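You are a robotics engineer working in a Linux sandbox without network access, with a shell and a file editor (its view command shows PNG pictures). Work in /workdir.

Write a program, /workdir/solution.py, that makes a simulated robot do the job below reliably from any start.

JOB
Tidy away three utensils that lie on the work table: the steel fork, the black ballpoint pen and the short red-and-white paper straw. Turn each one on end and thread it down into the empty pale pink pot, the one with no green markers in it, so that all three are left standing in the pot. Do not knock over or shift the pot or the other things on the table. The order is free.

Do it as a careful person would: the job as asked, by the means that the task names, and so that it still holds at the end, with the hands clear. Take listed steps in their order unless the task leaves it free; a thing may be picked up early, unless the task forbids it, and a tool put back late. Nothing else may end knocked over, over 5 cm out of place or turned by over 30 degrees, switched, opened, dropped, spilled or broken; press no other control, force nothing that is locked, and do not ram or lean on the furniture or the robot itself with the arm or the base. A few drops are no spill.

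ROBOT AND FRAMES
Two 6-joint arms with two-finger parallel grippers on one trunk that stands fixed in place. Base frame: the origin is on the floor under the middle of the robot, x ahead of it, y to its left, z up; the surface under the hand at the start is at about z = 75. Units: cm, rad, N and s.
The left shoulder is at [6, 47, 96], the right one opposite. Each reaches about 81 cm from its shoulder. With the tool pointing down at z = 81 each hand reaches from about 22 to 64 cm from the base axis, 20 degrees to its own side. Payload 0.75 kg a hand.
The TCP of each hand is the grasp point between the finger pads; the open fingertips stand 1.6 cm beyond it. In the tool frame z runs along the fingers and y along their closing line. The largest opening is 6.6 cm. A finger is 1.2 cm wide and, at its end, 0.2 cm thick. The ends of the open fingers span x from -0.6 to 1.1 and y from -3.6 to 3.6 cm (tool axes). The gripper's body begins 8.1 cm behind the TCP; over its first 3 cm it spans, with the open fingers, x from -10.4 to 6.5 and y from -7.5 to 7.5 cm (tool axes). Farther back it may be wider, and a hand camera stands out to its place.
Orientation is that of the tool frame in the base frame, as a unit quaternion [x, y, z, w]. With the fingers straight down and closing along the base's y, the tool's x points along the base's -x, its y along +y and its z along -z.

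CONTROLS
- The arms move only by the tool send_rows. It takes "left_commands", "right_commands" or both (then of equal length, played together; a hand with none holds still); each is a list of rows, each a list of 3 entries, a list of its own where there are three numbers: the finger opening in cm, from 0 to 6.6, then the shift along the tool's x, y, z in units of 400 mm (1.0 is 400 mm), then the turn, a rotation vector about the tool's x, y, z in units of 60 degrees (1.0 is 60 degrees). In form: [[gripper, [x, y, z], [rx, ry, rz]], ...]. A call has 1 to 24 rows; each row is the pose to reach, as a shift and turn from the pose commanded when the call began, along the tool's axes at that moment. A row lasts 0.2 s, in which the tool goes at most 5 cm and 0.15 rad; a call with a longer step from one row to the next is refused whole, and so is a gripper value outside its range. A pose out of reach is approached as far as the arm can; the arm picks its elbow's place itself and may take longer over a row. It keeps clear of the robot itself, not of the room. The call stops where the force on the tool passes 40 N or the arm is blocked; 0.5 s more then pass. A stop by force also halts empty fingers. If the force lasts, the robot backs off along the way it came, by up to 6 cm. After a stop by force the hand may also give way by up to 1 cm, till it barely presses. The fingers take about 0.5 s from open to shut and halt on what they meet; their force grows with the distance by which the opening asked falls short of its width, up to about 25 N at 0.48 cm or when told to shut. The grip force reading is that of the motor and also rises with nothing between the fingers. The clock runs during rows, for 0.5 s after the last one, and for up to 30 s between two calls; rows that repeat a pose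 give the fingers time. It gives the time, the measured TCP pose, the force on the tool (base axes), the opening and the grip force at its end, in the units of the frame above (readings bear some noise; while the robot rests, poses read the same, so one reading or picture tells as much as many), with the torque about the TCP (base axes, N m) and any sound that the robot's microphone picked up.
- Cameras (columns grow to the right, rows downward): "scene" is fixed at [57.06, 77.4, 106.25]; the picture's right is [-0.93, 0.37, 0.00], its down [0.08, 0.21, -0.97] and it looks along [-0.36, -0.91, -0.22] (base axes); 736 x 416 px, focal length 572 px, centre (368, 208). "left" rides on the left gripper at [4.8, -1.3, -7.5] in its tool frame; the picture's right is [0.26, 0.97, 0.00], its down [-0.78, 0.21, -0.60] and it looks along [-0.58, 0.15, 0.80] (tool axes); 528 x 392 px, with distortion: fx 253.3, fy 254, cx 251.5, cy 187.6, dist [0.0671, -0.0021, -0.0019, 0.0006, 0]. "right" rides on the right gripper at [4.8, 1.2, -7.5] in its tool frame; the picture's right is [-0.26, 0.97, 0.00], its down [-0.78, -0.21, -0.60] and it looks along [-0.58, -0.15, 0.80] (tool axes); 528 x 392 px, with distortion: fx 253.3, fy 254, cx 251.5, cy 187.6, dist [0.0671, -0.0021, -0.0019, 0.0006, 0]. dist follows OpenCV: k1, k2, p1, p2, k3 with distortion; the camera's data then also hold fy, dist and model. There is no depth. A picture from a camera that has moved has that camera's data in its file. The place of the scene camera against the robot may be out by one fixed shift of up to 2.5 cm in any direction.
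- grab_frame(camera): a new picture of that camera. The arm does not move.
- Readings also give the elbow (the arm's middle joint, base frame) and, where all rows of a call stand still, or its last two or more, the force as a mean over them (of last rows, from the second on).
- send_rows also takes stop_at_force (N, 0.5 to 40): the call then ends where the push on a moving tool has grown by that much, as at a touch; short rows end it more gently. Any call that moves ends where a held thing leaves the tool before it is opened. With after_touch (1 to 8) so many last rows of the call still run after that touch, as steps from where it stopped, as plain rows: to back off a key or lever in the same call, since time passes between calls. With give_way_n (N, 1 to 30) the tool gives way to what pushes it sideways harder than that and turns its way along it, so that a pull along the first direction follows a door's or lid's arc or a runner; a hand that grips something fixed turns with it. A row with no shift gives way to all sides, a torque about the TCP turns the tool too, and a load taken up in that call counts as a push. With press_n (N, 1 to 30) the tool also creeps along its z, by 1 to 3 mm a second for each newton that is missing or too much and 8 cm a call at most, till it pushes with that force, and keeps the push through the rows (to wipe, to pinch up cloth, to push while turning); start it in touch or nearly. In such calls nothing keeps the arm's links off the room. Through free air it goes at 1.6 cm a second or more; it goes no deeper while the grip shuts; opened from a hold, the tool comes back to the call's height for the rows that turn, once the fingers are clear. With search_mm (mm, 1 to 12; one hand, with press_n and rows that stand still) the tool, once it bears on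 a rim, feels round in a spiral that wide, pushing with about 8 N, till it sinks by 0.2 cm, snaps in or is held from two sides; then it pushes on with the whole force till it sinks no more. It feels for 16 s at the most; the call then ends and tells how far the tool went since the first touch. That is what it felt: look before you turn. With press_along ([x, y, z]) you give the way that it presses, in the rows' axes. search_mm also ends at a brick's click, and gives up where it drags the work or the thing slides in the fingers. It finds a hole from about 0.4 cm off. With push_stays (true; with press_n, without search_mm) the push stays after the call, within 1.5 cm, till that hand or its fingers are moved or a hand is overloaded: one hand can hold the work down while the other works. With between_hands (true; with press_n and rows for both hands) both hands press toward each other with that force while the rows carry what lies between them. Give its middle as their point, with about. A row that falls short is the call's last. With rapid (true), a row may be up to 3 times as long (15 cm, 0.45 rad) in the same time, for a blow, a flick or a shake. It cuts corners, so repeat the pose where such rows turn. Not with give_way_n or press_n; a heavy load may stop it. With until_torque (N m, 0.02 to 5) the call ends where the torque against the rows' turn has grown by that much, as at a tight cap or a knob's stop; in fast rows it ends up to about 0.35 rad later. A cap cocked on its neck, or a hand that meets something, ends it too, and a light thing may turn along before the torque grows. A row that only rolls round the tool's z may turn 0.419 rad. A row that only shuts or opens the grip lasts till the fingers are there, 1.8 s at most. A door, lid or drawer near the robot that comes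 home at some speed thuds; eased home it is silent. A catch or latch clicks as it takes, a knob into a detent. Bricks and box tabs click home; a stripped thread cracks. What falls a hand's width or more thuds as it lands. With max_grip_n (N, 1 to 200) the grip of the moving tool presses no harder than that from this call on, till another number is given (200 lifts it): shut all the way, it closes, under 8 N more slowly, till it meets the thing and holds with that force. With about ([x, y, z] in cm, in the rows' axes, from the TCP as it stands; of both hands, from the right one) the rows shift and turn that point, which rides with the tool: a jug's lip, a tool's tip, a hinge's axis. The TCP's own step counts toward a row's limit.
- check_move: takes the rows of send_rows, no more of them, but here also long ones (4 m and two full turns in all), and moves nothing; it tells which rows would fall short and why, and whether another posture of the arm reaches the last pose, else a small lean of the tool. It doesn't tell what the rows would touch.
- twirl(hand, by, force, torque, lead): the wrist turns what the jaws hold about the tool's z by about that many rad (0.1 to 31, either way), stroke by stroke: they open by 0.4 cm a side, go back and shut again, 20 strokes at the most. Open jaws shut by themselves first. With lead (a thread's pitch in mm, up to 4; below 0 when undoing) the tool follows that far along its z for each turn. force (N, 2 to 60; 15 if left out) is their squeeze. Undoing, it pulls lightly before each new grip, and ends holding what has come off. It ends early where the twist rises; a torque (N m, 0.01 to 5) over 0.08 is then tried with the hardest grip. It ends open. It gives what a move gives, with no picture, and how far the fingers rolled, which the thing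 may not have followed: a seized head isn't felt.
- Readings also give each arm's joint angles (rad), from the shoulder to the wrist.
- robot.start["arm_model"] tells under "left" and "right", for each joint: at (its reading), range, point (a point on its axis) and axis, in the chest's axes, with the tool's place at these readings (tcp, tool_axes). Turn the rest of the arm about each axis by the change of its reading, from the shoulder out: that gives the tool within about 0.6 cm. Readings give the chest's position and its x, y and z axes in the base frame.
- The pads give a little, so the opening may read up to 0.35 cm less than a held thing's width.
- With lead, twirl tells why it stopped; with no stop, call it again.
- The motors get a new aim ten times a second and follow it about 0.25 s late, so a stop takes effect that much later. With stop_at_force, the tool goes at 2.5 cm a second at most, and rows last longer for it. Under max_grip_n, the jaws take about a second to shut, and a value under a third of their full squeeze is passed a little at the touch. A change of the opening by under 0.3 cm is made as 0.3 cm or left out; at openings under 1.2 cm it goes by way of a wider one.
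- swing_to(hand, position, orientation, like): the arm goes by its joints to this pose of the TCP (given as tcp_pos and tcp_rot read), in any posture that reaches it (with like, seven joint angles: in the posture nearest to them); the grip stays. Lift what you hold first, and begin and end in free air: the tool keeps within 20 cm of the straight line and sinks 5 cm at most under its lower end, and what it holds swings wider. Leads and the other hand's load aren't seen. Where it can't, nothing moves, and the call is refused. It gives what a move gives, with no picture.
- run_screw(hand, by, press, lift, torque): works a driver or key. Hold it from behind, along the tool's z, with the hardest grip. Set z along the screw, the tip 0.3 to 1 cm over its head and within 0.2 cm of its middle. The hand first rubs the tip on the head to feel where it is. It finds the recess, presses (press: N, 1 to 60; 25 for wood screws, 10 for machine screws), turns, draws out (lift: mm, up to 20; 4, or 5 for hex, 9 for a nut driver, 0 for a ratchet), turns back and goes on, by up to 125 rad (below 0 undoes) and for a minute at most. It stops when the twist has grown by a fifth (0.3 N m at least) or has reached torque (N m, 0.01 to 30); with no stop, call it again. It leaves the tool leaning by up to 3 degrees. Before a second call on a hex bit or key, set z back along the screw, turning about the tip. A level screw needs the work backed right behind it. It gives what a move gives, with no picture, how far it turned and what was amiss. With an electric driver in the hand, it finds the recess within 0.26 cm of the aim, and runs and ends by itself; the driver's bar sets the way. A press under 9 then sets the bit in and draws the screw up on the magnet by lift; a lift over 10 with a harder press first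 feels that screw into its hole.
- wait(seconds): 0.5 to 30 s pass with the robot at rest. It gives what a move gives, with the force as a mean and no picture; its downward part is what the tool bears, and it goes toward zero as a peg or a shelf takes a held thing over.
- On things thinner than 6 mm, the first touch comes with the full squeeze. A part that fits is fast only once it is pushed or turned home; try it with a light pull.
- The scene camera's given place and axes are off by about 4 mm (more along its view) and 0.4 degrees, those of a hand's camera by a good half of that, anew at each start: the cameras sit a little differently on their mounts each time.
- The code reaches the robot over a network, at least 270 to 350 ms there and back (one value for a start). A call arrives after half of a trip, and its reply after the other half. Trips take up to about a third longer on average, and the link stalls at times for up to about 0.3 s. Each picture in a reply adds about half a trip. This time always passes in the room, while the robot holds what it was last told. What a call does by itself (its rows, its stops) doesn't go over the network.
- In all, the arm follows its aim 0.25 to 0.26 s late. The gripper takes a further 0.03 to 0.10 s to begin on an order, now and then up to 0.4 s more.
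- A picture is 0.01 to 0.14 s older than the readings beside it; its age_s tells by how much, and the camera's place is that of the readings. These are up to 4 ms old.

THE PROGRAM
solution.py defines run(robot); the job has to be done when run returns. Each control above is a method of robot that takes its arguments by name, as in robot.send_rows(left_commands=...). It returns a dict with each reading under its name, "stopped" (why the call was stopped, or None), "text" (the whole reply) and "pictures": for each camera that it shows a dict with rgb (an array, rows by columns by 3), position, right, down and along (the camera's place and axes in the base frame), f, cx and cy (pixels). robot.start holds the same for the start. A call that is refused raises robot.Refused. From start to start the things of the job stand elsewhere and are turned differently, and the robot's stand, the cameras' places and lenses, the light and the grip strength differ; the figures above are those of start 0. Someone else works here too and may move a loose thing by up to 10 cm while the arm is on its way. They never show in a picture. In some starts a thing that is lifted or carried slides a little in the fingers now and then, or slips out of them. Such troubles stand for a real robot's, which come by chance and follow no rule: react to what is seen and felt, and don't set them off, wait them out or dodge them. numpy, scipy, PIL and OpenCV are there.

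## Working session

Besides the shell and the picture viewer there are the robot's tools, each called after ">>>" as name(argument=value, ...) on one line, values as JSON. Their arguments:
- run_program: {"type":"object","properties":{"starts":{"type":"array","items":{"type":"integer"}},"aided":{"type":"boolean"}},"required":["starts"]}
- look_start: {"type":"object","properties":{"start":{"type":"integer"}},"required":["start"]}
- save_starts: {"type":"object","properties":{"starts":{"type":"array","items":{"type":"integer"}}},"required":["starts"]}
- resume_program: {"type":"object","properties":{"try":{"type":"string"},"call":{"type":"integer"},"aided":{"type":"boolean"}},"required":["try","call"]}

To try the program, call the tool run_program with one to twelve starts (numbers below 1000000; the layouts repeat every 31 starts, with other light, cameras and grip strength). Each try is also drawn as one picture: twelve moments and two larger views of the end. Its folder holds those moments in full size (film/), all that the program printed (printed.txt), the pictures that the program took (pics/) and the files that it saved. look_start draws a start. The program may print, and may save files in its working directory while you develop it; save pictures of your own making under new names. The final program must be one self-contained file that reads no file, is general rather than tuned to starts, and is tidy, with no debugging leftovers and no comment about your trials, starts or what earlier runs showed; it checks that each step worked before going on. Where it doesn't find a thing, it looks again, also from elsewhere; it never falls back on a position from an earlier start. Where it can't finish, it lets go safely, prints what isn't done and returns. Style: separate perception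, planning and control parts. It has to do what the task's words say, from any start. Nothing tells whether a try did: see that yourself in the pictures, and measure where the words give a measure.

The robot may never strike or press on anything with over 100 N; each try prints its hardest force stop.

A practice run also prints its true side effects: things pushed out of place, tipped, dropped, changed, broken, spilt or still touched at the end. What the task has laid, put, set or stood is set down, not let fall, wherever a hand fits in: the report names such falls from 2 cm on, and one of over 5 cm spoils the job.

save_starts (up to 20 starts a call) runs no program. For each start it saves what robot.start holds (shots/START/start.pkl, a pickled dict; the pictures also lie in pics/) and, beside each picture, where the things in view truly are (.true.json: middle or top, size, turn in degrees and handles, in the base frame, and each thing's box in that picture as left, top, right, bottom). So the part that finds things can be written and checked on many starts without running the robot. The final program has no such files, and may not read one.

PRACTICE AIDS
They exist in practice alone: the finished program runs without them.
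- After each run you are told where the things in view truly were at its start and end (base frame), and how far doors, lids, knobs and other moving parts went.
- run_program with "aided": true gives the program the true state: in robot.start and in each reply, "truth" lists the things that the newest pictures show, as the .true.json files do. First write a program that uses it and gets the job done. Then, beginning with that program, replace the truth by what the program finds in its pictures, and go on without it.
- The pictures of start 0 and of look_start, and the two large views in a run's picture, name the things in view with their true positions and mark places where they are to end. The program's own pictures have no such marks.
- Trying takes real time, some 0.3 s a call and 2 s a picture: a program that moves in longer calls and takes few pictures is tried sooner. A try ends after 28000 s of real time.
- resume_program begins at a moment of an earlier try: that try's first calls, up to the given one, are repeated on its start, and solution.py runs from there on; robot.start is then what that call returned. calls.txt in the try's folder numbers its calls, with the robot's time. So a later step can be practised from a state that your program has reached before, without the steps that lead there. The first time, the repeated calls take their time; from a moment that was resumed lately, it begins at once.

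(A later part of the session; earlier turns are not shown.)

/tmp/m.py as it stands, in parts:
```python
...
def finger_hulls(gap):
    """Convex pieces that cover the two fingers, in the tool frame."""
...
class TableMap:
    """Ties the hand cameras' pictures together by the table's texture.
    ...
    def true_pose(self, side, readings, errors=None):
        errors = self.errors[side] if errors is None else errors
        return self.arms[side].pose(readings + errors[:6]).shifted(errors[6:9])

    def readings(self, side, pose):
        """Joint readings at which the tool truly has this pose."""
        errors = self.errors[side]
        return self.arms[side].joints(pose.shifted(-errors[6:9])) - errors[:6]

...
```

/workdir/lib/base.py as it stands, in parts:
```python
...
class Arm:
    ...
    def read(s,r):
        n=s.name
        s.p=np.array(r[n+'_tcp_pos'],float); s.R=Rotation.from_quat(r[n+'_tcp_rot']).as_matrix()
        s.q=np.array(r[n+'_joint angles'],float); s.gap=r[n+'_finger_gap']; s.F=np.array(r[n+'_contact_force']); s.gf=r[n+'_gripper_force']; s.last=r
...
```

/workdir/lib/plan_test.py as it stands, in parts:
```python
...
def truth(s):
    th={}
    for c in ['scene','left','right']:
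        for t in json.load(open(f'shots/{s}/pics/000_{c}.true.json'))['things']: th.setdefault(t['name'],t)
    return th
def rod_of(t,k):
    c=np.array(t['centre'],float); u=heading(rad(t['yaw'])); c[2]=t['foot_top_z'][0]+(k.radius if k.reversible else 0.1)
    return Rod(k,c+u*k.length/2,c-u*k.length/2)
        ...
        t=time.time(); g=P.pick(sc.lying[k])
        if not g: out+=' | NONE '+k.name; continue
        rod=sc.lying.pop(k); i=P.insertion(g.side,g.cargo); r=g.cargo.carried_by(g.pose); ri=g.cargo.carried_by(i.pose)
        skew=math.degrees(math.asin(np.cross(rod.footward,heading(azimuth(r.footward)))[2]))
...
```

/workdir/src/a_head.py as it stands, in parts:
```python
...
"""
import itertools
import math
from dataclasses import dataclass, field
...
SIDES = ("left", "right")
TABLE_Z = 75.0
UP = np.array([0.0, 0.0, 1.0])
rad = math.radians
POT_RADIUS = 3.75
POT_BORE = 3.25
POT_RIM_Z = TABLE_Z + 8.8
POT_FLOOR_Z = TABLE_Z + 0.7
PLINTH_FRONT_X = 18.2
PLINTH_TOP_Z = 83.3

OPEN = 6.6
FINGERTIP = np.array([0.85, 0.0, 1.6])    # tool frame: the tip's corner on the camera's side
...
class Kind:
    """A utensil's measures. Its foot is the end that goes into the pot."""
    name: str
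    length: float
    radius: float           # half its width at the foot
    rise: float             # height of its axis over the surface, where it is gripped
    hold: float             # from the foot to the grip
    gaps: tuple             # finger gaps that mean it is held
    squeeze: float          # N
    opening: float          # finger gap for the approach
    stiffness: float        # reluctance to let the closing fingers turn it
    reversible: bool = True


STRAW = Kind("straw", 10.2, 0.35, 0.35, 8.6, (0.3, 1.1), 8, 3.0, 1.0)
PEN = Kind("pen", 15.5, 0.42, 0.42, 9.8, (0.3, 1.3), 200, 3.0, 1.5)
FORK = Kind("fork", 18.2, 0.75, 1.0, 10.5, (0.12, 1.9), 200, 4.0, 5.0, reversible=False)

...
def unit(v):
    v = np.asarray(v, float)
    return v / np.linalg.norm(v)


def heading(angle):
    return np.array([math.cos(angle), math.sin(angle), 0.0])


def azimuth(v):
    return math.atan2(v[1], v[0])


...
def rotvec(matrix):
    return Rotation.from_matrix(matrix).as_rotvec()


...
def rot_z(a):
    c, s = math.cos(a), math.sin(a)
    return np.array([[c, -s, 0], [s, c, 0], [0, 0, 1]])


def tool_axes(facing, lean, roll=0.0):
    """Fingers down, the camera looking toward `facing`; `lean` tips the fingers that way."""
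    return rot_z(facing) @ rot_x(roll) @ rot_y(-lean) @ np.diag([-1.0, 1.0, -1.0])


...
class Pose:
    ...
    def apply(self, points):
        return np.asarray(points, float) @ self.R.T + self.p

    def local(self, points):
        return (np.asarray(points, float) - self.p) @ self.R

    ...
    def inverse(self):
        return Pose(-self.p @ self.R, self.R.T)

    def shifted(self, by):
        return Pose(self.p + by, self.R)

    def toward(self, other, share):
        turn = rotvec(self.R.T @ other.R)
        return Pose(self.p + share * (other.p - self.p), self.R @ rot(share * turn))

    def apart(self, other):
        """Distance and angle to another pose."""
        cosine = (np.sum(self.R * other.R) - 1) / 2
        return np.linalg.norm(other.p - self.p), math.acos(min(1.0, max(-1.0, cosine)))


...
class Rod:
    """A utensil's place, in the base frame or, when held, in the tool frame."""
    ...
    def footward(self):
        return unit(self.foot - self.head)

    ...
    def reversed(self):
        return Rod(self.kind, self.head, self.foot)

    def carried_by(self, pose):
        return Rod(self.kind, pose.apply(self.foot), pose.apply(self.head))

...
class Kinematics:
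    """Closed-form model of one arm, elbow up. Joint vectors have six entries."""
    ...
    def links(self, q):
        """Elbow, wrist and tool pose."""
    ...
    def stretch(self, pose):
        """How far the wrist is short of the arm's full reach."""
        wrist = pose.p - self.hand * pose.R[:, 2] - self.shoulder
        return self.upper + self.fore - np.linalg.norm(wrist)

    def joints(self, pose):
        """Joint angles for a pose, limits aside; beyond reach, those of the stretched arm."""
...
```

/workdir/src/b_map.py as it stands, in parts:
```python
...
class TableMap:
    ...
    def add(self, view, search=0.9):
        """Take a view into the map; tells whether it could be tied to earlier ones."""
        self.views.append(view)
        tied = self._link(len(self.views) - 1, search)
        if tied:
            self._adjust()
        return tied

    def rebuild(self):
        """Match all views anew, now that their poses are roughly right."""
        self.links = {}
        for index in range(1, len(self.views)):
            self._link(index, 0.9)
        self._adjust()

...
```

```bash
cd /workdir; cat > src/d_plan.py <<'E'


# ============================================================================
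# Planning
# ============================================================================

def box_points(xs, ys, zs, spacing=1.5):
    return np.array(list(itertools.product(
        *(np.linspace(low, high, math.ceil((high - low) / spacing) + 1) for low, high in (xs, ys, zs)))))


BODY = np.vstack([box_points((-3.0, 3.0), (-7.5, 7.5), (-10.5, -7.5)),        # rail
                  box_points((3.5, 6.5), (-2.8, 2.8), (-10.5, -7.2)),         # camera
                  box_points((-10.4, -4.4), (-2.8, 2.8), (-14.0, -8.1), 3),   # block opposite
                  box_points((-3.5, 3.5), (-3.5, 3.5), (-23.0, -13.0), 3.5)])  # wrist


@functools.lru_cache(maxsize=None)
def finger_points(gap):
    """Points on both fingers and between them, in the tool frame."""
    hulls = finger_hulls(gap)
    edges = np.vstack([np.linspace(hulls[0][:4], hulls[0][4:], 7).reshape(-1, 3), hulls[2], hulls[4]])
    return np.vstack([edges * [1, share, 1] for share in (1, 0.4, -0.4, -1)])


@dataclass
class Scene:
    """What is known of the table."""
    pot: np.ndarray = None                          # middle of the rim
    lying: dict = field(default_factory=dict)       # rods by kind
    standing: dict = field(default_factory=dict)
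    clutter: np.ndarray = None                      # over TableMap.AREA: 1 where the table is covered

    def clearance(self, points, ignore=None):
        """Least distance from points to the robot's stand, the pot and the utensils."""
        nearest = np.hypot(np.maximum(points[:, 0] - PLINTH_FRONT_X, 0),
                           np.maximum(points[:, 2] - PLINTH_TOP_Z, 0))
        for x, y, radius in COLUMNS:
            nearest = np.minimum(nearest, np.hypot(points[:, 0] - x, points[:, 1] - y) - radius)
        if self.pot is not None:
            radius = np.hypot(*(points - self.pot)[:, :2].T)
            across = np.maximum(np.maximum(radius - POT_RADIUS, POT_BORE - radius), 0)
            nearest = np.minimum(nearest, np.hypot(across, np.maximum(points[:, 2] - POT_RIM_Z, 0)))
        for rod in [*self.lying.values(), *self.standing.values()]:
            if rod.kind != ignore:
                nearest = np.minimum(nearest, rod.distance(points) - rod.kind.radius)
        return nearest.min()

    def hand_clearance(self, pose, gap, ignore=None):
        body = pose.apply(BODY)
        return min(self.clearance(np.vstack([body, pose.apply(finger_points(gap))]), ignore),
                   body[:, 2].min() - TABLE_Z)

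    def covered(self, points):
        if self.clutter is None:
            return np.zeros(len(points))
        cells = np.clip(np.rint(TableMap.AREA.cells(points)).astype(int), 0, np.array(TableMap.AREA.size) - 1)
        return self.clutter[cells[:, 1], cells[:, 0]]

    def overhang(self, pose):
        """How much of the hand's body hangs low over other things, from 0 to 1."""
        body = pose.apply(BODY)
        return np.mean(self.covered(body) * np.clip((TABLE_Z + 18 - body[:, 2]) / 12, 0, 1))

    def summit(self):
        """Height of the pot with what stands in it."""
        return max([POT_RIM_Z] + [rod.head[2] for rod in self.standing.values()])


@dataclass
class Move:
    """A pose for one hand, the utensil's place in that hand, and how awkward it is."""
    side: str
    pose: Pose
    cargo: Rod
    cost: float


def shortfall(value, wanted):
    return max(0.0, 1 - value / wanted) ** 2


class Planner:
    EMPTY_FLOOR = TABLE_Z + 18      # lowest point of an empty hand on its way
    LADEN_FLOOR = TABLE_Z + 11      # and of a hand with its utensil
    FOOT_GAP = 0.5                  # between foot and pot floor when the fingers open
    RELEASE = 2.6                   # finger gap for letting go
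    SHIFT_COST = 7.0                # of laying a utensil somewhere else first

    def __init__(self, table, scene):
        self.table, self.scene = table, scene

    def slack(self, side, *poses):
        arm = self.table.arms[side]
        return min(arm.slack(self.table.readings(side, pose)) for pose in poses)

    def outward(self, side, point):
        return azimuth(point - self.table.arms[side].shoulder)

    def within_reach(self, side, pose):
        """The pose, drawn toward the shoulder if it lies too far out."""
        arm = self.table.arms[side]
        for _ in range(30):
            if arm.stretch(pose) > 1.5:
                break
            pose = pose.shifted(-heading(self.outward(side, pose.p - arm.hand * pose.R[:, 2])))
        return pose

    # ---- grasps ----

    def grasp(self, side, rod, lean, skew=0.0, hold=None, backward=False):
        """Fingertips on the surface astride a lying rod, leaning toward its foot.

        With a skew the fingers stand askew to the rod and turn it as they close.
        """
        kind = rod.kind
        hold = hold or kind.hold
        along = azimuth(rod.footward)
        spot = rod.foot - hold * heading(along) - kind.foot_rise * UP
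        axes = tool_axes(along + skew + math.pi * backward, lean)
        pose = Pose(spot - axes @ FINGERTIP, axes)
        foot = spot + hold * heading(along + skew) + kind.foot_rise * UP
        cargo = Rod(kind, foot, foot + kind.length * unit(spot + kind.grip_rise * UP - foot))
        cost = self._stance_cost(side, pose, kind) + kind.stiffness * (skew / rad(15)) ** 2
        return Move(side, pose, cargo.carried_by(pose.inverse()), cost)

    def _stance_cost(self, side, pose, kind):
        slack = self.slack(side, pose, pose.shifted(4 * UP))
        clearance = self.scene.hand_clearance(pose, kind.opening, ignore=kind) if slack > 0.01 else 0
        if clearance < 0.6:
            return math.inf
        return 14 * shortfall(clearance, 3.5) + 4 * shortfall(slack, 0.3) + 6 * self.scene.overhang(pose)

    def pick(self, rod, sides=SIDES):
        """The grasp that is best together with the insertion it leads to; its cost is that of both."""
        rods = [rod, rod.reversed()] if rod.kind.reversible else [rod]
        options = []
        for side, way, lean, skew in itertools.product(sides, rods, range(40, 4, -5), SKEWS):
            grasp = self.grasp(side, way, rad(lean), skew)
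            grasp.cost += ((lean - 35) / 20) ** 2
            options.append((grasp, lean))
        best, onward = None, {}
        for grasp, lean in sorted(options, key=lambda option: option[0].cost):
            if grasp.cost >= (best.cost if best else math.inf):
                break
            if (grasp.side, lean) not in onward:
                onward[grasp.side, lean] = self.insertion(grasp.side, grasp.cargo)
            if onward[grasp.side, lean]:
                grasp.cost += onward[grasp.side, lean].cost
                best = grasp if not best or grasp.cost < best.cost else best
        return best

    def shift(self, rod):
        """A grasp and a set-down that bring the rod to a better place, or None."""
        kind = rod.kind
        holds = (0.3, 0.5, 0.7) if kind.reversible else (0.4, kind.hold / kind.length)
        grasps = []
        for side, lean, skew, hold, backward in itertools.product(
                SIDES, range(-30, 41, 10), SKEWS, holds, (False, True)):
            grasps.append(self.grasp(side, rod, rad(lean), skew, hold * kind.length, backward))
            grasps[-1].cost += ((lean - 10) / 40) ** 2
        grasps.sort(key=lambda grasp: grasp.cost)
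        usual = {side: self.insertion(side, self.grasp(side, rod, rad(35)).cargo) for side in SIDES}
        usual = {side: move.cost for side, move in usual.items() if move}
        best = None
        for side in SIDES:
            grasp = next(grasp for grasp in grasps if grasp.side == side)
            if not usual or grasp.cost == math.inf:
                continue
            for cost, place in self._free_places(rod):
                cost += grasp.cost + self.SHIFT_COST
                if best and cost + min(usual.values()) >= best[0].cost:
                    break
                turn = rot_z(azimuth(place.footward) - azimuth(grasp.cargo.carried_by(grasp.pose).footward))
                axes = turn @ grasp.pose.R
                pose = Pose(place.foot - axes @ grasp.cargo.foot, axes)
                cost += self._stance_cost(side, pose, kind)
                if cost < math.inf:
                    cost += min(self.grasp(other, place, rad(35)).cost + usual[other] for other in usual)
                if cost < (best[0].cost if best else math.inf):
                    best = Move(side, grasp.pose, grasp.cargo, cost), pose
        return best

    def _free_places(self, rod):
        """Places on the bare table for a rod, as (cost, rod), the nearest first."""
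        kind, places = rod.kind, []
        for dx, dy, turn in itertools.product(range(-24, 25, 4), range(-24, 25, 4), range(-180, 180, 30)):
            middle = np.array([rod.middle[0] + dx, rod.middle[1] + dy, TABLE_Z + kind.foot_rise])
            half = heading(azimuth(rod.footward) + rad(turn)) * kind.length / 2
            place = Rod(kind, middle + half, middle - half)
            cost = math.hypot(dx, dy) / 12 + abs(turn) / 120
            places.append((cost, place))
        for cost, place in sorted(places, key=lambda entry: entry[0]):
            points = place.points()
            if self.scene.covered(points).max() < 0.3 and self.scene.clearance(points, ignore=kind) > 4:
                yield cost, place

    # ---- insertions ----

    def insertion(self, side, cargo):
        """The best pose with the utensil threaded into the pot, or None.

        The fingers lean toward the pot from its side; the utensil's head leans away from them.
        """
        scene, kind = self.scene, cargo.kind
        down = cargo.footward
        crook = math.atan2(-down[0], down[2])
        depth = POT_RIM_Z - POT_FLOOR_Z
        best = None
        for turn, tilt in itertools.product(np.radians(sorted(range(-180, 180, 15), key=abs)),
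                                            np.radians([16, 10, 22, 28])):
            lean = crook - tilt
            if not 0 <= lean <= rad(60):
                continue
            axes = tool_axes(turn + math.pi, -lean)
            slant = axes @ down
            centred = scene.pot + slant * (depth - self.FOOT_GAP) / -slant[2] * [0.5, 0.5, 1]
            middle = Pose(centred - axes @ cargo.foot, axes)
            base_cost = (((tilt - rad(16)) / rad(10)) ** 2 + (max(0, lean - rad(42)) / rad(10)) ** 2
                         + (turn / rad(70)) ** 2)
            if best and base_cost >= best.cost:
                continue
            outside = self.hover(middle, cargo), self.standoff(side, middle, cargo)
            slack = self.slack(side, middle, *outside)
            if slack < 0.03 or min(scene.hand_clearance(pose, 1.0, kind) for pose in outside) < 2:
                continue
            base_cost += 4 * shortfall(slack, 0.3)
            for ahead, aside in itertools.product((0, -0.6, 0.6), (0, -0.7, 0.7, -1.4, 1.4)):
                pose = middle.shifted(ahead * heading(turn) + aside * heading(turn + math.pi / 2))
                rod = cargo.carried_by(pose)
                inside = np.linspace(rod.foot, rod.foot - slant * depth / -slant[2], 10)
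                to_wall = POT_BORE - kind.radius - np.hypot(*(inside - scene.pot)[:, :2].T).max()
                to_others = min([other.distance(rod.points(20)[2:]).min() - other.kind.radius - kind.radius
                                 for other in scene.standing.values()], default=9.0)
                cost = base_cost + 8 * shortfall(to_wall, 1.8) + 3 * shortfall(to_others, 1.0)
                if to_wall < 0.3 or (best and cost >= best.cost):
                    continue
                clearance = scene.hand_clearance(pose, self.RELEASE, ignore=kind)
                cost += 10 * shortfall(clearance, 1.6) + 6 * scene.overhang(pose)
                if clearance > 0.1 and (not best or cost < best.cost):
                    best = Move(side, pose, cargo, cost)
        return best

    def hover(self, pose, cargo, height=None):
        """The pose drawn back along the utensil until its foot is at that height, or over everything."""
        rod = cargo.carried_by(pose)
        height = height or self.scene.summit() + 1.8
        return pose.shifted(rod.footward * (height - rod.foot[2]) / rod.footward[2])

    def standoff(self, side, pose, cargo):
        """Beside the pot, from where the hand's camera sees it past the fingertips."""
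        turn = azimuth(pose.R[:, 2])
        axes = tool_axes(turn + math.pi, -rad(25))
        height = self.scene.summit() + 2.5 - (axes @ cargo.foot)[2] + (axes @ FINGERTIP)[2]
        sight = axes @ (FINGERTIP - self.table.mount(side).p)
        tips = self.scene.pot - 4.0 * heading(turn) + sight * (height - POT_RIM_Z) / sight[2]
        return Pose(tips - axes @ FINGERTIP, axes)

    # ---- looks and routes ----

    def look(self, side, point, facing, tilts=(15, 30, 45, 55), distances=(22, 26, 31)):
        """A pose from which the camera sees the point between the open fingertips, or None."""
        mount = self.table.mount(side)
        sight = unit(FINGERTIP - mount.p)
        dip = math.atan2(-sight[0], sight[2])
        for swing, tilt, distance in itertools.product((0, -20, 20, -45, 45, -90, 90, 180), tilts, distances):
            axes = tool_axes(facing + rad(swing), rad(tilt) - dip)
            pose = Pose(point - axes @ (mount.p + distance * sight), axes)
            if (self.slack(side, pose) > 0.08 and self.lowest(pose) > TABLE_Z + 6
                    and self.scene.hand_clearance(pose, OPEN) > 3):
                return pose
        return None

    @staticmethod
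    def outline(pose, cargo=None):
        parts = [BODY, finger_points(1.0), cargo.points()] if cargo else [BODY, finger_points(OPEN)]
        return pose.apply(np.vstack(parts))

    def lowest(self, pose, cargo=None):
        return self.outline(pose, cargo)[:, 2].min()

    def route(self, side, begin, goal, cargo=None, floor=None):
        """Joint stops that lead up from one pose, across, and down to another."""
        floor = floor or (self.LADEN_FLOOR if cargo else self.EMPTY_FLOOR)
        for extra in range(0, 19, 3):
            tops = [self.within_reach(side, pose.shifted(max(0, floor + extra - self.lowest(pose, cargo)) * UP))
                    for pose in (begin, goal)]
            ends = [self.table.readings(side, pose) for pose in tops]
            outlines = [self.outline(self.table.true_pose(side, q), cargo) for q in np.linspace(*ends, 25)]
            if all(points[:, 2].min() > floor - 1.5 and self.scene.clearance(points) > 1.8 for points in outlines):
                break
        rise = [begin.toward(tops[0], share) for share in (0.25, 0.5, 0.75, 1)]
        fall = [tops[1].toward(goal, share) for share in (0, 0.25, 0.5, 0.75, 1)]
        return [self.table.readings(side, pose) for pose in rise + fall]
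E
python - <<'E'
s=open('/workdir/src/a_head.py').read()
s=s.replace("import itertools\n","import functools\nimport itertools\n")
s=s.replace("PLINTH_TOP_Z = 83.3\n","PLINTH_TOP_Z = 83.3\nCOLUMNS = ((0, 0, 4), (4, 47, 9), (4, -47, 9))    # x, y and radius of the pole and the arms' bases\n")
s=s.replace("    rise: float             # height of its axis over the surface, where it is gripped\n","    foot_rise: float        # height of its axis over the surface it lies on, at the foot\n    grip_rise: float        # and at the grip\n")
s=s.replace('10.2, 0.35, 0.35, 8.6','10.2, 0.35, 0.35, 0.35, 8.6').replace('15.5, 0.42, 0.42, 9.8','15.5, 0.42, 0.42, 0.42, 9.8').replace('18.2, 0.75, 1.0, 10.5','18.2, 0.75, 0.15, 1.0, 10.5')
open('/workdir/src/a_head.py','w').write(s)
s=open('/workdir/src/d_plan.py').read()
s=s.replace("@functools.lru_cache","SKEWS = np.radians([0, -10, 10, -20, 20, -30, 30, -40, 40])\n\n\n@functools.lru_cache").replace("# wrist\n\n\nSKEWS","# wrist\nSKEWS")
open('/workdir/src/d_plan.py','w').write(s)
s=open('/workdir/lib/plan_test.py').read()
s=s.replace("(k.radius if k.reversible else 0.1)","k.foot_rise")
s=s.replace("        if not g: out+=' | NONE '+k.name; continue\n","""        if not g or g.cost>P.SHIFT_COST+2:
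            sh=P.shift(sc.lying[k])
            if sh and (not g or sh[0].cost<g.cost):
                new=sh[0].cargo.carried_by(sh[1]); new.head[2]=new.foot[2]; out+=' | SHIFT %s (%.1f<%.1f) %s cl%.1f'%(sh[0].side[0],sh[0].cost,g.cost if g else 99,new.middle[:2]-sc.lying[k].middle[:2],sc.hand_clearance(sh[0].pose,k.opening,k)); sc.lying[k]=new; g=P.pick(new)
        if not g: out+=' | NONE '+k.name; continue
""")
open('/workdir/lib/plan_test.py','w').write(s)
E
python lib/plan_test.py
```

```text
 0 | l a 40 sk-10 c 1.3 cl 3.3; h  -0 b40 c 0.5 cl1.4 0.2s | l a 35 sk  0 c 1.8 cl 4.0; h  -0 b45 c 1.8 cl1.4 0.5s | r a 30 sk  0 c 4.8 cl 4.8; h  15 b45 c 4.8 cl1.5 0.3s
 1 | l a 40 sk  0 c 0.6 cl 3.3; h  -0 b40 c 0.5 cl1.4 0.2s | l a 35 sk  0 c 2.1 cl 4.0; h  -0 b45 c 1.8 cl1.4 0.4s | r a 25 sk  0 c 5.8 cl 3.4; h  15 b50 c 5.5 cl1.5 0.5s
 2 | l a 40 sk -0 c 0.6 cl 3.3; h  -0 b40 c 0.5 cl1.4 0.3s | l a 35 sk -0 c 1.8 cl 4.0; h  -0 b45 c 1.8 cl1.4 0.6s | l a 40 sk-10 c10.0 cl 3.1; h  -0 b35 c 4.1 cl1.6 0.5s
 3 | l a 25 sk  0 c 3.5 cl 2.3; h  -0 b49 c 1.8 cl1.0 0.2s | l a 35 sk-10 c 4.5 cl 4.0; h  -0 b45 c 1.8 cl1.4 0.3s | SHIFT r (25.2<51.9) [ 0.1 -8. ] cl0.6 | r a 30 sk  0 c 4.3 cl 4.5; h  -0 b45 c 4.2 cl1.6 0.5s
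 4 | l a 40 sk-30 c 7.0 cl 3.3; h  -0 b40 c 0.5 cl1.4 0.1s | l a 35 sk-10 c 2.6 cl 3.5; h  -0 b45 c 1.8 cl1.4 0.5s | r a 30 sk  0 c 4.3 cl 3.3; h  -0 b45 c 4.2 cl1.6 0.5s
 5 | l a 25 sk-20 c 8.1 cl 1.6; h  -0 b49 c 1.8 cl1.0 0.3s | l a 35 sk-10 c 3.3 cl 4.0; h  -0 b45 c 1.8 cl1.4 0.4s | l a 35 sk  0 c 5.2 cl 4.0; h  -0 b40 c 4.1 cl1.6 0.5s
 6 | l a 35 sk  0 c 1.1 cl 4.2; h  15 b39 c 0.7 cl1.2 0.1s | l a 35 sk 10 c 6.3 cl 2.1; h -30 b45 c 3.3 cl1.4 0.4s | r a 35 sk  0 c 6.8 cl 4.0; h  15 b40 c 6.8 cl1.6 0.6s
 7 | l a 40 sk -0 c 0.6 cl 3.3; h  -0 b40 c 0.5 cl1.4 0.1s | l a 40 sk-10 c 3.2 cl 2.7; h  -0 b40 c 1.6 cl1.5 0.1s | l a 35 sk  0 c 5.2 cl 4.0; h  -0 b40 c 4.1 cl1.6 0.6s
 8 | r a 40 sk  0 c 2.4 cl 3.3; h  30 b40 c 0.6 cl1.4 0.0s | l a 35 sk  0 c 2.4 cl 4.0; h  45 b45 c 2.4 cl1.4 0.5s | r a 35 sk  0 c 4.5 cl 4.0; h  45 b40 c 4.5 cl1.6 0.5s
 9 | l a 35 sk  0 c 0.7 cl 4.2; h  -0 b39 c 0.7 cl1.2 0.2s | l a 35 sk  0 c 1.8 cl 4.0; h  -0 b45 c 1.8 cl1.4 0.5s | r a 35 sk  0 c 4.1 cl 3.9; h  -0 b40 c 4.1 cl1.6 0.5s
10 | r a 40 sk -0 c 0.6 cl 3.3; h  -0 b40 c 0.5 cl1.4 0.3s | r a 35 sk  0 c 1.8 cl 4.0; h  -0 b45 c 1.8 cl1.4 0.6s | SHIFT r (12.0<99.0) [ 8. -4.] cl3.7 | r a 35 sk  0 c 4.2 cl 3.3; h  -0 b40 c 4.1 cl1.6 1.1s
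11 | l a 40 sk  0 c 0.6 cl 3.3; h  -0 b40 c 0.5 cl1.4 0.1s | l a 40 sk-10 c 2.9 cl 3.1; h  -0 b40 c 1.6 cl1.5 0.4s | r a 35 sk  0 c 5.6 cl 4.0; h  30 b40 c 5.6 cl1.7 0.4s
12 | l a 35 sk  0 c 1.0 cl 4.2; h  -0 b39 c 0.7 cl1.2 0.1s | l a 35 sk  0 c 1.8 cl 4.0; h  -0 b45 c 1.8 cl1.4 0.4s | r a 35 sk  0 c 4.2 cl 4.0; h  -0 b40 c 4.2 cl1.6 0.3s
13 | l a 40 sk  0 c 0.6 cl 3.3; h  -0 b40 c 0.5 cl1.4 0.3s | l a 35 sk -0 c 1.8 cl 4.0; h  -0 b45 c 1.8 cl1.4 0.5s | r a 35 sk  0 c 4.1 cl 4.0; h  -0 b40 c 4.1 cl1.6 0.8s
14 | l a 40 sk -0 c 0.6 cl 3.3; h  -0 b40 c 0.5 cl1.4 0.2s | l a 35 sk  0 c 1.8 cl 4.0; h  -0 b45 c 1.8 cl1.4 0.6s | r a 30 sk  0 c 5.7 cl 4.8; h  30 b45 c 5.6 cl1.7 0.5s
15 | l a 40 sk 10 c 1.6 cl 3.3; h  -0 b40 c 0.5 cl1.4 0.1s | l a 35 sk  0 c 1.8 cl 4.0; h  -0 b45 c 1.8 cl1.4 0.4s | l a 35 sk  0 c 5.2 cl 4.0; h  -0 b40 c 4.1 cl1.6 0.6s
16 | l a 35 sk  0 c 0.8 cl 4.2; h  -0 b39 c 0.7 cl1.2 0.1s | l a 35 sk -0 c 1.8 cl 4.0; h  -0 b45 c 1.8 cl1.4 0.3s | SHIFT r (13.0<14.5) [ 0.1 -4. ] cl3.1 | r a 30 sk  0 c 4.4 cl 4.0; h  -0 b45 c 4.3 cl1.6 0.6s
17 | r a 40 sk -0 c 0.6 cl 3.3; h  -0 b40 c 0.5 cl1.4 0.2s | r a 20 sk 10 c 6.2 cl 3.3; h  -0 b54 c 4.9 cl1.0 0.4s | SHIFT r (12.0<99.0) [ 8. -4.] cl3.7 | r a 35 sk  0 c 4.2 cl 3.3; h  -0 b40 c 4.1 cl1.6 1.0s
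18 | l a 35 sk -0 c 0.7 cl 4.2; h  -0 b39 c 0.7 cl1.2 0.2s | l a 35 sk  0 c 1.8 cl 4.0; h  -0 b45 c 1.8 cl1.4 0.4s | r a 30 sk  0 c 5.7 cl 4.8; h  30 b45 c 5.6 cl1.7 0.2s
19 | l a 40 sk -0 c 0.6 cl 3.3; h  -0 b40 c 0.5 cl1.4 0.2s | l a 35 sk 10 c 5.0 cl 4.0; h  -0 b45 c 1.8 cl1.4 0.5s | r a 35 sk  0 c 4.5 cl 4.0; h  15 b40 c 4.5 cl1.5 0.4s
20 | SHIFT l (10.6<14.2) [-8. 12.] cl3.2 | l a 40 sk -0 c 0.7 cl 3.1; h  -0 b40 c 0.5 cl1.4 0.6s | l a 35 sk -0 c 2.5 cl 4.0; h  -0 b45 c 1.8 cl1.4 0.3s | l a 40 sk  0 c 7.5 cl 3.1; h  -0 b35 c 4.1 cl1.6 0.3s
21 | l a 40 sk 10 c 1.2 cl 3.3; h  -0 b40 c 0.5 cl1.4 0.1s | l a 35 sk  0 c 1.8 cl 4.0; h  -0 b45 c 1.8 cl1.4 0.5s | r a 35 sk  0 c 4.1 cl 4.0; h  -0 b40 c 4.1 cl1.6 0.4s
22 | l a 35 sk  0 c 0.7 cl 4.2; h  -0 b39 c 0.7 cl1.2 0.1s | l a 35 sk-10 c 3.1 cl 4.0; h  -0 b45 c 1.8 cl1.4 0.4s | r a 25 sk  0 c 6.5 cl 5.6; h  30 b50 c 6.2 cl1.7 0.2s
23 | l a 35 sk -0 c 0.8 cl 4.2; h  -0 b39 c 0.7 cl1.2 0.3s | l a 35 sk-10 c 3.1 cl 3.0; h  -0 b45 c 1.8 cl1.4 0.5s | r a 35 sk  0 c 4.1 cl 4.0; h  -0 b40 c 4.1 cl1.6 0.6s
24 | l a 40 sk -0 c 0.6 cl 3.3; h  -0 b40 c 0.5 cl1.4 0.1s | l a 35 sk  0 c 1.8 cl 4.0; h  -0 b45 c 1.8 cl1.4 0.4s | r a 35 sk  0 c 4.3 cl 3.0; h  -0 b40 c 4.1 cl1.6 0.6s
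25 | r a 40 sk -0 c 1.8 cl 3.3; h  -0 b40 c 0.5 cl1.4 0.0s | l a 35 sk -0 c 1.8 cl 4.0; h  -0 b45 c 1.8 cl1.4 0.3s | r a 25 sk  0 c 9.2 cl 1.6; h  -0 b50 c 4.8 cl1.6 0.7s
26 | l a 40 sk  0 c 0.6 cl 3.3; h  -0 b40 c 0.5 cl1.4 0.2s | l a 35 sk -0 c 1.8 cl 4.0; h  -0 b45 c 1.8 cl1.4 0.6s | r a 30 sk  0 c 7.4 cl 4.8; h  45 b45 c 7.3 cl1.8 0.3s
27 | l a 40 sk -0 c 0.6 cl 3.3; h  -0 b40 c 0.5 cl1.4 0.2s | l a 35 sk -0 c 1.8 cl 4.0; h  -0 b45 c 1.8 cl1.4 0.4s | r a 20 sk  0 c 9.6 cl 6.3; h  45 b55 c 9.0 cl1.8 0.4s
28 | l a 40 sk-10 c 1.3 cl 3.3; h  -0 b40 c 0.5 cl1.4 0.2s | l a 35 sk -0 c 2.6 cl 4.0; h  -0 b45 c 1.8 cl1.4 0.6s | l a 40 sk-10 c10.0 cl 3.1; h  -0 b35 c 4.1 cl1.6 0.5s
29 | l a 40 sk  0 c 0.6 cl 3.3; h  -0 b40 c 0.5 cl1.4 0.2s | l a 35 sk  0 c 1.8 cl 4.0; h  -0 b45 c 1.8 cl1.4 0.3s | r a 35 sk  0 c 6.9 cl 2.1; h  15 b40 c 4.5 cl1.5 0.2s
30 | r a 40 sk -0 c 0.9 cl 3.3; h  -0 b40 c 0.5 cl1.4 0.1s | l a 40 sk 10 c 3.5 cl 2.5; h  -0 b40 c 1.6 cl1.5 0.3s | r a 30 sk  0 c 4.4 cl 3.1; h  -0 b45 c 4.2 cl1.6 0.5s
```

```bash
cd /workdir; python - <<'E'
s=open('/workdir/src/d_plan.py').read()
s=s.replace("holds = (0.3, 0.5, 0.7) if kind.reversible else (0.4, kind.hold / kind.length)","holds = (0.5, 0.3, 0.7) if kind.reversible else (kind.hold / kind.length, 0.42, 0.3)")
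s=s.replace("SIDES, range(-30, 41, 10), SKEWS, holds, (False, True)):","SIDES, (-30, -20, -10, 0, 5, 10, 20, 30, 40), SKEWS, holds, (False, True)):")
s=s.replace("grasps[-1].cost += ((lean - 10) / 40) ** 2","grasps[-1].cost += ((lean - 10) / 40) ** 2 + 4 * abs(hold - holds[0])")
open('/workdir/src/d_plan.py','w').write(s)
E
python lib/plan_test.py | grep SHIFT | sed 's/.*| SHIFT/SHIFT/'
cat > src/e_control.py <<'E'


# ============================================================================
# Control
# ============================================================================

class Setback(Exception):
    """A step did not work out; the job may try again."""


class Hand:
    """Moves one arm to true poses, allowing for its reading errors and joint friction."""

    def __init__(self, robot, side, table):
        self.robot, self.side, self.table = robot, side, table
        self.arm = table.arms[side]
        self.opening = OPEN
        self.offset = np.zeros(3)   # true place as last seen, less that reckoned from the joints
        self._read(robot.start)
        self.aim = self.read_pose   # commanded pose, in the readings' terms

    def _read(self, reply):
        side = self.side
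        self.q = np.array(reply[side + "_joint angles"])[Kinematics.JOINTS]
        self.gap = reply[side + "_finger_gap"]
        self.read_pose = Pose(np.array(reply[side + "_tcp_pos"]),
                              Rotation.from_quat(reply[side + "_tcp_rot"]).as_matrix())

    @property
    def pose(self):
        return self.table.true_pose(self.side, self.q).shifted(self.offset)

    def joints_for(self, pose):
        return self.table.readings(self.side, pose.shifted(-self.offset))

    def picture(self, search=None):
        """A new view; with a search radius it is also tied into the table map."""
        view = self.table.view(self.robot.grab_frame(camera=self.side)["pictures"][self.side], self.side, self.gap)
        if search:
            self.table.add(view, search)
        self.offset = view.tool.p - self.table.true_pose(self.side, self.q).p
        return view

    def synchronise(self):
        """Make the commanded pose known by swinging to the pose that is read. Needs free air."""
        self.aim = self.read_pose
        try:
            self._read(self.robot.swing_to(hand=self.side, position=self.aim.p.tolist(),
                                           orientation=Rotation.from_matrix(self.aim.R).as_quat().tolist(),
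                                           like=np.insert(self.q, 2, 0.0).tolist()))
        except self.robot.Refused:
            pass

    def _send(self, poses, **options):
        """Play commanded poses as rows."""
        for first in range(0, len(poses), 24):
            batch = poses[first:first + 24]
            rows = [[self.opening, (self.aim.local(pose.p) / 40).tolist(),
                     (rotvec(self.aim.R.T @ pose.R) / rad(60)).tolist()] for pose in batch]
            reply = self.robot.send_rows(**{self.side + "_commands": rows}, **options)
            self._read(reply)
            self.aim = self.read_pose if reply["stopped"] else batch[-1]
            if reply["stopped"]:
                raise Setback(f"the {self.side} arm was stopped: {reply['stopped']}")

    def _lags(self, q):
        """How far the command is ahead of a joint that moves down, and up, its range."""
        elbow, wrist, tool = self.arm.links(q)
        out = heading(self.arm.sense * q[0])
        upper, hand = (elbow - self.arm.shoulder) @ out, (tool.p - wrist) @ out
        return (1e-3 * np.array([-2.3, -25 - 0.9 * upper - 0.3 * hand, -17, -2.1, -4.5, -3]),
                1e-3 * np.array([2.9, 4.5 - 0.3 * (upper + hand), 0.5 - 0.25 * hand, 4.3, 3.8, 3.9]))

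    def _rows(self, path, step):
        """Commanded poses along a dense joint path, each joint led by its friction."""
        lead = self.arm.joints(self.aim) - self.q
        poses, last = [], self.aim
        for k, (before, q) in enumerate(zip(path, path[1:]), 1):
            lead = np.clip(lead + 10 * (q - before), *self._lags(q))
            pose = self.arm.pose(np.clip(q + lead, self.arm.low, self.arm.high))
            distance, angle = last.apart(pose)
            share = max(distance / step, angle / (0.035 * step))
            if share >= 0.8 or k == len(path) - 1:
                count = max(1, math.ceil(max(distance / 4.8, angle / 0.145, share / 1.3)))
                poses += [last.toward(pose, (n + 1) / count) for n in range(count)]
                last = pose
        return poses

    def follow(self, stops, step=3.5, rest=1):
        """Go through joint readings, straight in joint space between them."""
        path = [self.q]
        for stop in stops:
            count = max(1, math.ceil(np.abs(stop - path[-1]).max() / 0.005))
            path += list(np.linspace(path[-1], stop, count + 1)[1:])
        poses = self._rows(path, step)
        self._send(poses + poses[-1:] * rest)

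    def line(self, *goals, step=1.5):
        """Go straight from one true pose to the next."""
        stops, begin = [], self.pose
        for goal in goals:
            distance, angle = begin.apart(goal)
            count = max(1, math.ceil(max(distance / 1.0, angle / 0.05)))
            stops += [self.joints_for(begin.toward(goal, (k + 1) / count)) for k in range(count)]
            begin = goal
        self.follow(stops, step)

    def trim(self, goal, point=FINGERTIP, tolerance=0.2, tries=2):
        """Work off what is left of a tool point's way to where a true pose puts it."""
        for _ in range(tries):
            if np.linalg.norm(self.pose.apply(point) - goal.apply(point)) < tolerance:
                break
            miss = self.joints_for(goal) - self.q
            command = self.arm.joints(self.aim)
            low, high = self._lags(self.q)
            slack = np.where(miss > 0, np.maximum(high - command + self.q, 0), np.minimum(low - command + self.q, 0))
            self.nudge(self.arm.pose(command + miss + 0.85 * slack * (np.abs(miss) > 0.0025)))

    def nudge(self, aim, step=0.8):
        """Move the commanded pose itself."""
        distance, angle = self.aim.apart(aim)
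        count = max(1, math.ceil(max(distance / step, angle / 0.1)))
        self._send([self.aim.toward(aim, (k + 1) / count) for k in range(count)] + [aim])

    def settle(self, goal):
        """Lower the fingertips onto the surface and take the pressure off them."""
        self.line(goal.shifted(-0.15 * UP), step=0.6)
        for _ in range(3):
            high = self.pose.p[2] - goal.p[2]
            if high < -0.1:
                break
            self.nudge(self.aim.shifted(-0.25 * UP))
            if self.pose.p[2] - goal.p[2] > high - 0.1:
                break
        self.nudge(self.aim.shifted(0.6 * UP))
        if self.pose.p[2] - goal.p[2] > 0.45:
            raise Setback("the fingers came down on something")

    def grip(self, opening, rows=3, **options):
        self.opening = float(opening)
        self._send([self.aim] * rows, **options)
E
cat > src/f_job.py <<'E'


# ============================================================================
# The job
# ============================================================================

class Job:
    ORDER = (STRAW, PEN, FORK)
    TRIES = 6
    PARK = (28, 50, 106, 0, 0)      # x, y, z, facing and lean in degrees, for the left hand
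    SURVEY = ((32, 42, 104, 0, -15), (32, 22, 104, 0, -20), (32, 3, 103, 0, -10), (44, 8, 101, -20, 5),
              (46, 22, 100, -90, -10), (42, 30, 102, -170, -30), (44, 24, 100, 80, -15))

    def __init__(self, robot):
        arms = {side: Kinematics(robot.start, side) for side in SIDES}
        self.table = TableMap(robot.start, arms)
        self.hands = {side: Hand(robot, side, self.table) for side in SIDES}
        self.scene = Scene()
        self.planner = Planner(self.table, self.scene)
        self.out = set(SIDES)       # hands that are not parked

    # ---- getting about ----

    @staticmethod
    def station(side, x, y, z, facing, lean):
        mirror = 1 if side == "left" else -1
        return Pose(np.array([x, mirror * y, z], float), tool_axes(mirror * rad(facing), rad(lean)))

    def park(self, side):
        if side in self.out:
            hand = self.hands[side]
            hand.opening = OPEN
            hand.follow(self.planner.route(side, hand.pose, self.station(side, *self.PARK)))
            self.out.discard(side)

    def go(self, side, goal, cargo=None, floor=None):
        """Take one hand to a pose, with the other one parked."""
        for other in self.out - {side}:
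            self.park(other)
        self.out.add(side)
        hand = self.hands[side]
        hand.follow(self.planner.route(side, hand.pose, goal, cargo, floor), step=2.5 if cargo else 3.5)

    # ---- looking ----

    def survey(self):
        for hand in self.hands.values():
            hand.synchronise()
        for hand in sorted(self.hands.values(), key=lambda hand: -abs(hand.pose.p[1])):
            self.park(hand.side)
        for side, hand in self.hands.items():
            for station in self.SURVEY:
                self.go(side, self.station(side, *station))
                hand.picture(search=5.0)
        self.table.rebuild()
        self.scene.pot = find_pot(self.table.views)
        for kind in self.ORDER:
            self.scene.lying[kind] = find_lying(kind, self.table.views)

    def look_at(self, side, point, facing, **options):
        pose = self.planner.look(side, point, facing, **options)
        if pose is None:
            return None
        self.hands[side].opening = OPEN
        self.go(side, pose)
        return self.hands[side].picture(search=0.9)

    # ---- one utensil ----

    def choose(self, rod):
        """The grasp to make, and the set-down pose if the rod has to be laid elsewhere first."""
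        grasp = self.planner.pick(rod)
        if grasp is None or grasp.cost > self.planner.SHIFT_COST + 4:
            shift = self.planner.shift(rod)
            if shift and (grasp is None or shift[0].cost < grasp.cost):
                return shift
        if grasp is None:
            raise Setback("it lies where no hand can take it")
        return grasp, None

    def take(self, kind):
        rod = self.scene.lying[kind]
        grasp, _ = self.choose(rod)
        view = self.look_at(grasp.side, rod.middle, azimuth(-grasp.pose.R[:, 0]))
        rod = self.scene.lying[kind] = find_lying(kind, [view], rod)
        grasp, set_down = self.choose(rod)
        hand = self.hands[grasp.side]
        note('  grasp', kind.name, grasp.side, 'lean %.0f cost %.1f' % (math.degrees(math.asin(-grasp.pose.R[2, 0])), grasp.cost), 'shift' if set_down else '')
        hand.opening = kind.opening
        above = grasp.pose.shifted(2.2 * UP)
        self.go(grasp.side, grasp.pose.shifted(4 * UP), floor=TABLE_Z + 6)
        hand.line(above, step=1.0)
        note('  above miss', hand.pose.apply(FINGERTIP) - above.apply(FINGERTIP))
        hand.trim(above)
        view = hand.picture()
        note('  trimmed', hand.pose.apply(FINGERTIP) - above.apply(FINGERTIP))
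        seen = find_lying(kind, [view], rod)
        if np.linalg.norm(seen.middle - rod.middle) > 0.6:
            self.scene.lying[kind] = seen
            raise Setback("it has been moved")
        hand.settle(grasp.pose)
        note('  settled', hand.pose.apply(FINGERTIP) - grasp.pose.apply(FINGERTIP))
        hand.grip(0, rows=6, max_grip_n=kind.squeeze)
        slide = grasp.pose.apply(FINGERTIP) - hand.pose.apply(FINGERTIP)
        along = grasp.cargo.footward
        slide = along * (slide @ grasp.pose.R @ along)
        cargo = Rod(kind, grasp.cargo.foot + slide, grasp.cargo.head + slide)
        self.scene.lying.pop(kind)
        hand.picture(); held(hand, cargo, 'closed')
        hand.line(hand.pose.shifted(3 * UP), step=1.0)
        hand.picture(); held(hand, cargo, 'lifted')
        self.check_grip(hand, kind)
        return hand, cargo, set_down

    def check_grip(self, hand, kind):
        if not kind.gaps[0] < hand.gap < kind.gaps[1]:
            raise Setback("it is not between the fingers")

    def lay(self, hand, cargo, pose):
        self.go(hand.side, pose.shifted(3 * UP), cargo, floor=TABLE_Z + 4)
        hand.trim(pose.shifted(3 * UP))
        self.check_grip(hand, cargo.kind)
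        hand.settle(pose)
        hand.grip(cargo.kind.opening, rows=4)
        self.scene.lying[cargo.kind] = cargo.carried_by(hand.pose)
        hand.line(hand.pose.shifted(4 * UP), step=1.0)

    def thread(self, hand, cargo):
        side, kind = hand.side, cargo.kind
        move = self.planner.insertion(side, cargo)
        self.go(side, self.planner.standoff(side, move.pose, cargo), cargo)
        self.scene.pot = find_pot([hand.picture()], self.scene.pot)
        held(hand, cargo, 'standoff')
        self.check_grip(hand, kind)
        move = self.planner.insertion(side, cargo)
        note('  insert turn %.0f lean %.0f cost %.1f' % (math.degrees(azimuth(move.pose.R[:, 2])), math.degrees(math.acos(-move.pose.R[2, 2])), move.cost))
        hover = self.planner.hover(move.pose, cargo)
        mouth = self.planner.hover(move.pose, cargo, POT_RIM_Z + 1.0)
        hand.line(hover.shifted(1.0 * UP), mouth)
        note('  mouth miss', hand.pose.apply(cargo.foot) - mouth.apply(cargo.foot))
        hand.trim(mouth, cargo.foot, 0.3)
        hand.picture(); held(hand, cargo, 'mouth')
        self.check_grip(hand, kind)
        hand.line(move.pose, step=1.0)
        note('  in miss', hand.pose.apply(cargo.foot) - move.pose.apply(cargo.foot))
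        hand.picture(); held(hand, cargo, 'in')
        hand.grip(self.planner.RELEASE, rows=5)
        hand.line(hand.pose.shifted(-6 * move.pose.R[:, 2] + 2 * UP))
        view = self.look_at(side, self.scene.pot, azimuth(-move.pose.R[:, 0]), tilts=(0, 15, 30, 45))
        self.scene.standing[kind] = find_standing(kind, self.scene.pot, [view])

    def stow(self, kind):
        hand, cargo, set_down = self.take(kind)
        if set_down:
            self.lay(hand, cargo, set_down)
        else:
            self.thread(hand, cargo)

    def run(self):
        self.survey()
        for kind in self.ORDER:
            for _ in range(self.TRIES):
                if kind in self.scene.standing:
                    break
                try:
                    self.stow(kind)
                except Setback as setback:
                    print(f"{kind.name}: {setback}")
                    for side in self.out:
                        self.hands[side].grip(3.0)
                    self.scene.lying[kind] = find_lying(kind, [])
        for side in SIDES:
            self.park(side)
E
cat > exp/dev.py <<'E'


# ---- development harness ----
import pickle, time
np.set_printoptions(suppress=True, linewidth=200, precision=2)
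LOG=[]; NOTES=open('notes.txt','w'); SPY=[None]
TRUE_NAMES={'straw':'paper straw','pen':'ballpoint pen','fork':'fork'}
def note(*a):
    print('%3d'%SPY[0].n,*a,file=NOTES,flush=True)
class Spy:
    def __init__(s,robot): s.robot=robot; s.start=robot.start; s.Refused=robot.Refused; s.truth={}; s.when={}; s.n=0; s.see(robot.start); s.last=None; SPY[0]=s
    def see(s,r):
        for t in r.get('truth') or []:
            if t['name'] in ('fork','ballpoint pen','paper straw','pen pot'):
                old=s.truth.get(t['name'])
                s.truth[t['name']]=t; s.when[t['name']]=s.n
                if old and t['name']=='pen pot' and np.linalg.norm(np.subtract(old['centre'],t['centre']))>0.15: note('POT MOVED',old['centre'],t['centre'])
    def __getattr__(s,name):
        def call(**kw):
            r=getattr(s.robot,name)(**kw); s.n+=1; s.see(r); s.last=r
            if name=='grab_frame':
                pic=dict(r['pictures'][kw['camera']])
                LOG.append(dict(n=s.n,cam=kw['camera'],pic=pic,truth=dict(s.truth),when=dict(s.when),gap=getattr(s,'gaps',{}).get(kw['camera'],6.6)))
            elif 'left_finger_gap' in r: s.gaps={k:r[k+'_finger_gap'] for k in SIDES}
            if r.get('stopped'): note(name,'STOPPED',r['stopped'])
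            if r.get('sound') or 'sound' in r.get('text','').lower(): note(name,'SOUND',[l for l in r['text'].split('\n') if 'sound' in l.lower()])
            return r
        return call
def brief(t): return (t['centre'],t.get('yaw'),t.get('tilt'),t.get('foot_top_z'))
def held(hand,cargo,tag):
    s=SPY[0]; name=TRUE_NAMES[cargo.kind.name]; t=s.truth.get(name)
    if LOG: LOG[-1].update(tag=tag,kind=cargo.kind.name,cargo=(cargo.foot,cargo.head))
    if t is None or s.when[name]<s.n: note('  ',tag,'gap',hand.gap); return
    rod=cargo.carried_by(hand.pose)
    note('  ',tag,'gap',hand.gap,'true-pred(tool)',hand.pose.R.T@(np.array(t['centre'])-rod.middle),'tilt',t.get('tilt'),'pred %.0f'%math.degrees(math.asin(-rod.footward[2])),'yaw',t.get('yaw'),'pred %.0f'%math.degrees(azimuth(rod.footward)),'foot z',t['foot_top_z'][0],'pred %.1f'%rod.foot[2])
_picture=Hand.picture
def _logged_picture(self,search=None):
    v=_picture(self,search); LOG[-1].update(search=search,tool=(v.tool.p,v.tool.R),camera=(v.camera.p,v.camera.R),view=v); return v
Hand.picture=_logged_picture
def run(robot):
    robot=Spy(robot)
    try: Job(robot).run()
    finally:
        for e in LOG:
            v=e.pop('view',None)
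            if v is not None: e.update(tool=(v.tool.p,v.tool.R),camera=(v.camera.p,v.camera.R))
        start={k:v for k,v in robot.start.items()}
        pickle.dump(LOG,open('log.pkl','wb')); pickle.dump(start,open('start.pkl','wb'))
E
cat > exp/truth.py <<'E'


def find_pot(views,near=None): return np.r_[SPY[0].truth['pen pot']['centre'][:2],POT_RIM_Z]
def find_lying(kind,views,near=None):
    t=SPY[0].truth[TRUE_NAMES[kind.name]]
    c=np.array(t['centre'],float); u=heading(rad(t['yaw'])); c[2]=t['foot_top_z'][0]+kind.foot_rise
    return Rod(kind,c+u*kind.length/2,c-u*kind.length/2)
def find_standing(kind,pot,views):
    t=SPY[0].truth[TRUE_NAMES[kind.name]]; note('  standing',brief(t))
    c=np.array(t['centre'],float); lo,hi=t['foot_top_z']; dz=min(hi-lo-0.5,kind.length*0.99)/kind.length
    u=heading(rad(t['yaw']))
    if u@(c-pot)<0: u=-u
    d=u*math.sqrt(1-dz*dz)+dz*UP
    return Rod(kind,c-d*kind.length/2,c+d*kind.length/2)
E
cat src/a_head.py src/b_map.py src/d_plan.py src/e_control.py src/f_job.py exp/dev.py exp/truth.py > solution.py; python -c "import ast;ast.parse(open('solution.py').read())"
```

```text
SHIFT r (21.6<51.9) [ 0.1 -8. ] cl1.8 | r a 30 sk  0 c 4.3 cl 4.5; h  -0 b45 c 4.2 cl1.6 0.6s
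SHIFT r (12.6<99.0) [ 8. -4.] cl3.4 | r a 35 sk  0 c 4.2 cl 3.3; h  -0 b40 c 4.1 cl1.6 1.2s
SHIFT r (13.7<14.5) [ 0.1 -4. ] cl3.0 | r a 30 sk  0 c 4.4 cl 4.0; h  -0 b45 c 4.3 cl1.6 0.7s
SHIFT r (12.6<99.0) [ 8. -4.] cl3.4 | r a 35 sk  0 c 4.2 cl 3.3; h  -0 b40 c 4.1 cl1.6 1.1s
SHIFT l (11.1<14.2) [-4. 12.] cl2.8 | l a 35 sk  0 c 0.7 cl 4.0; h  -0 b39 c 0.7 cl1.2 0.6s | l a 35 sk -0 c 2.5 cl 4.0; h  -0 b45 c 1.8 cl1.4 0.4s | l a 40 sk  0 c 7.5 cl 3.1; h  -0 b35 c 4.1 cl1.6 0.3s
```

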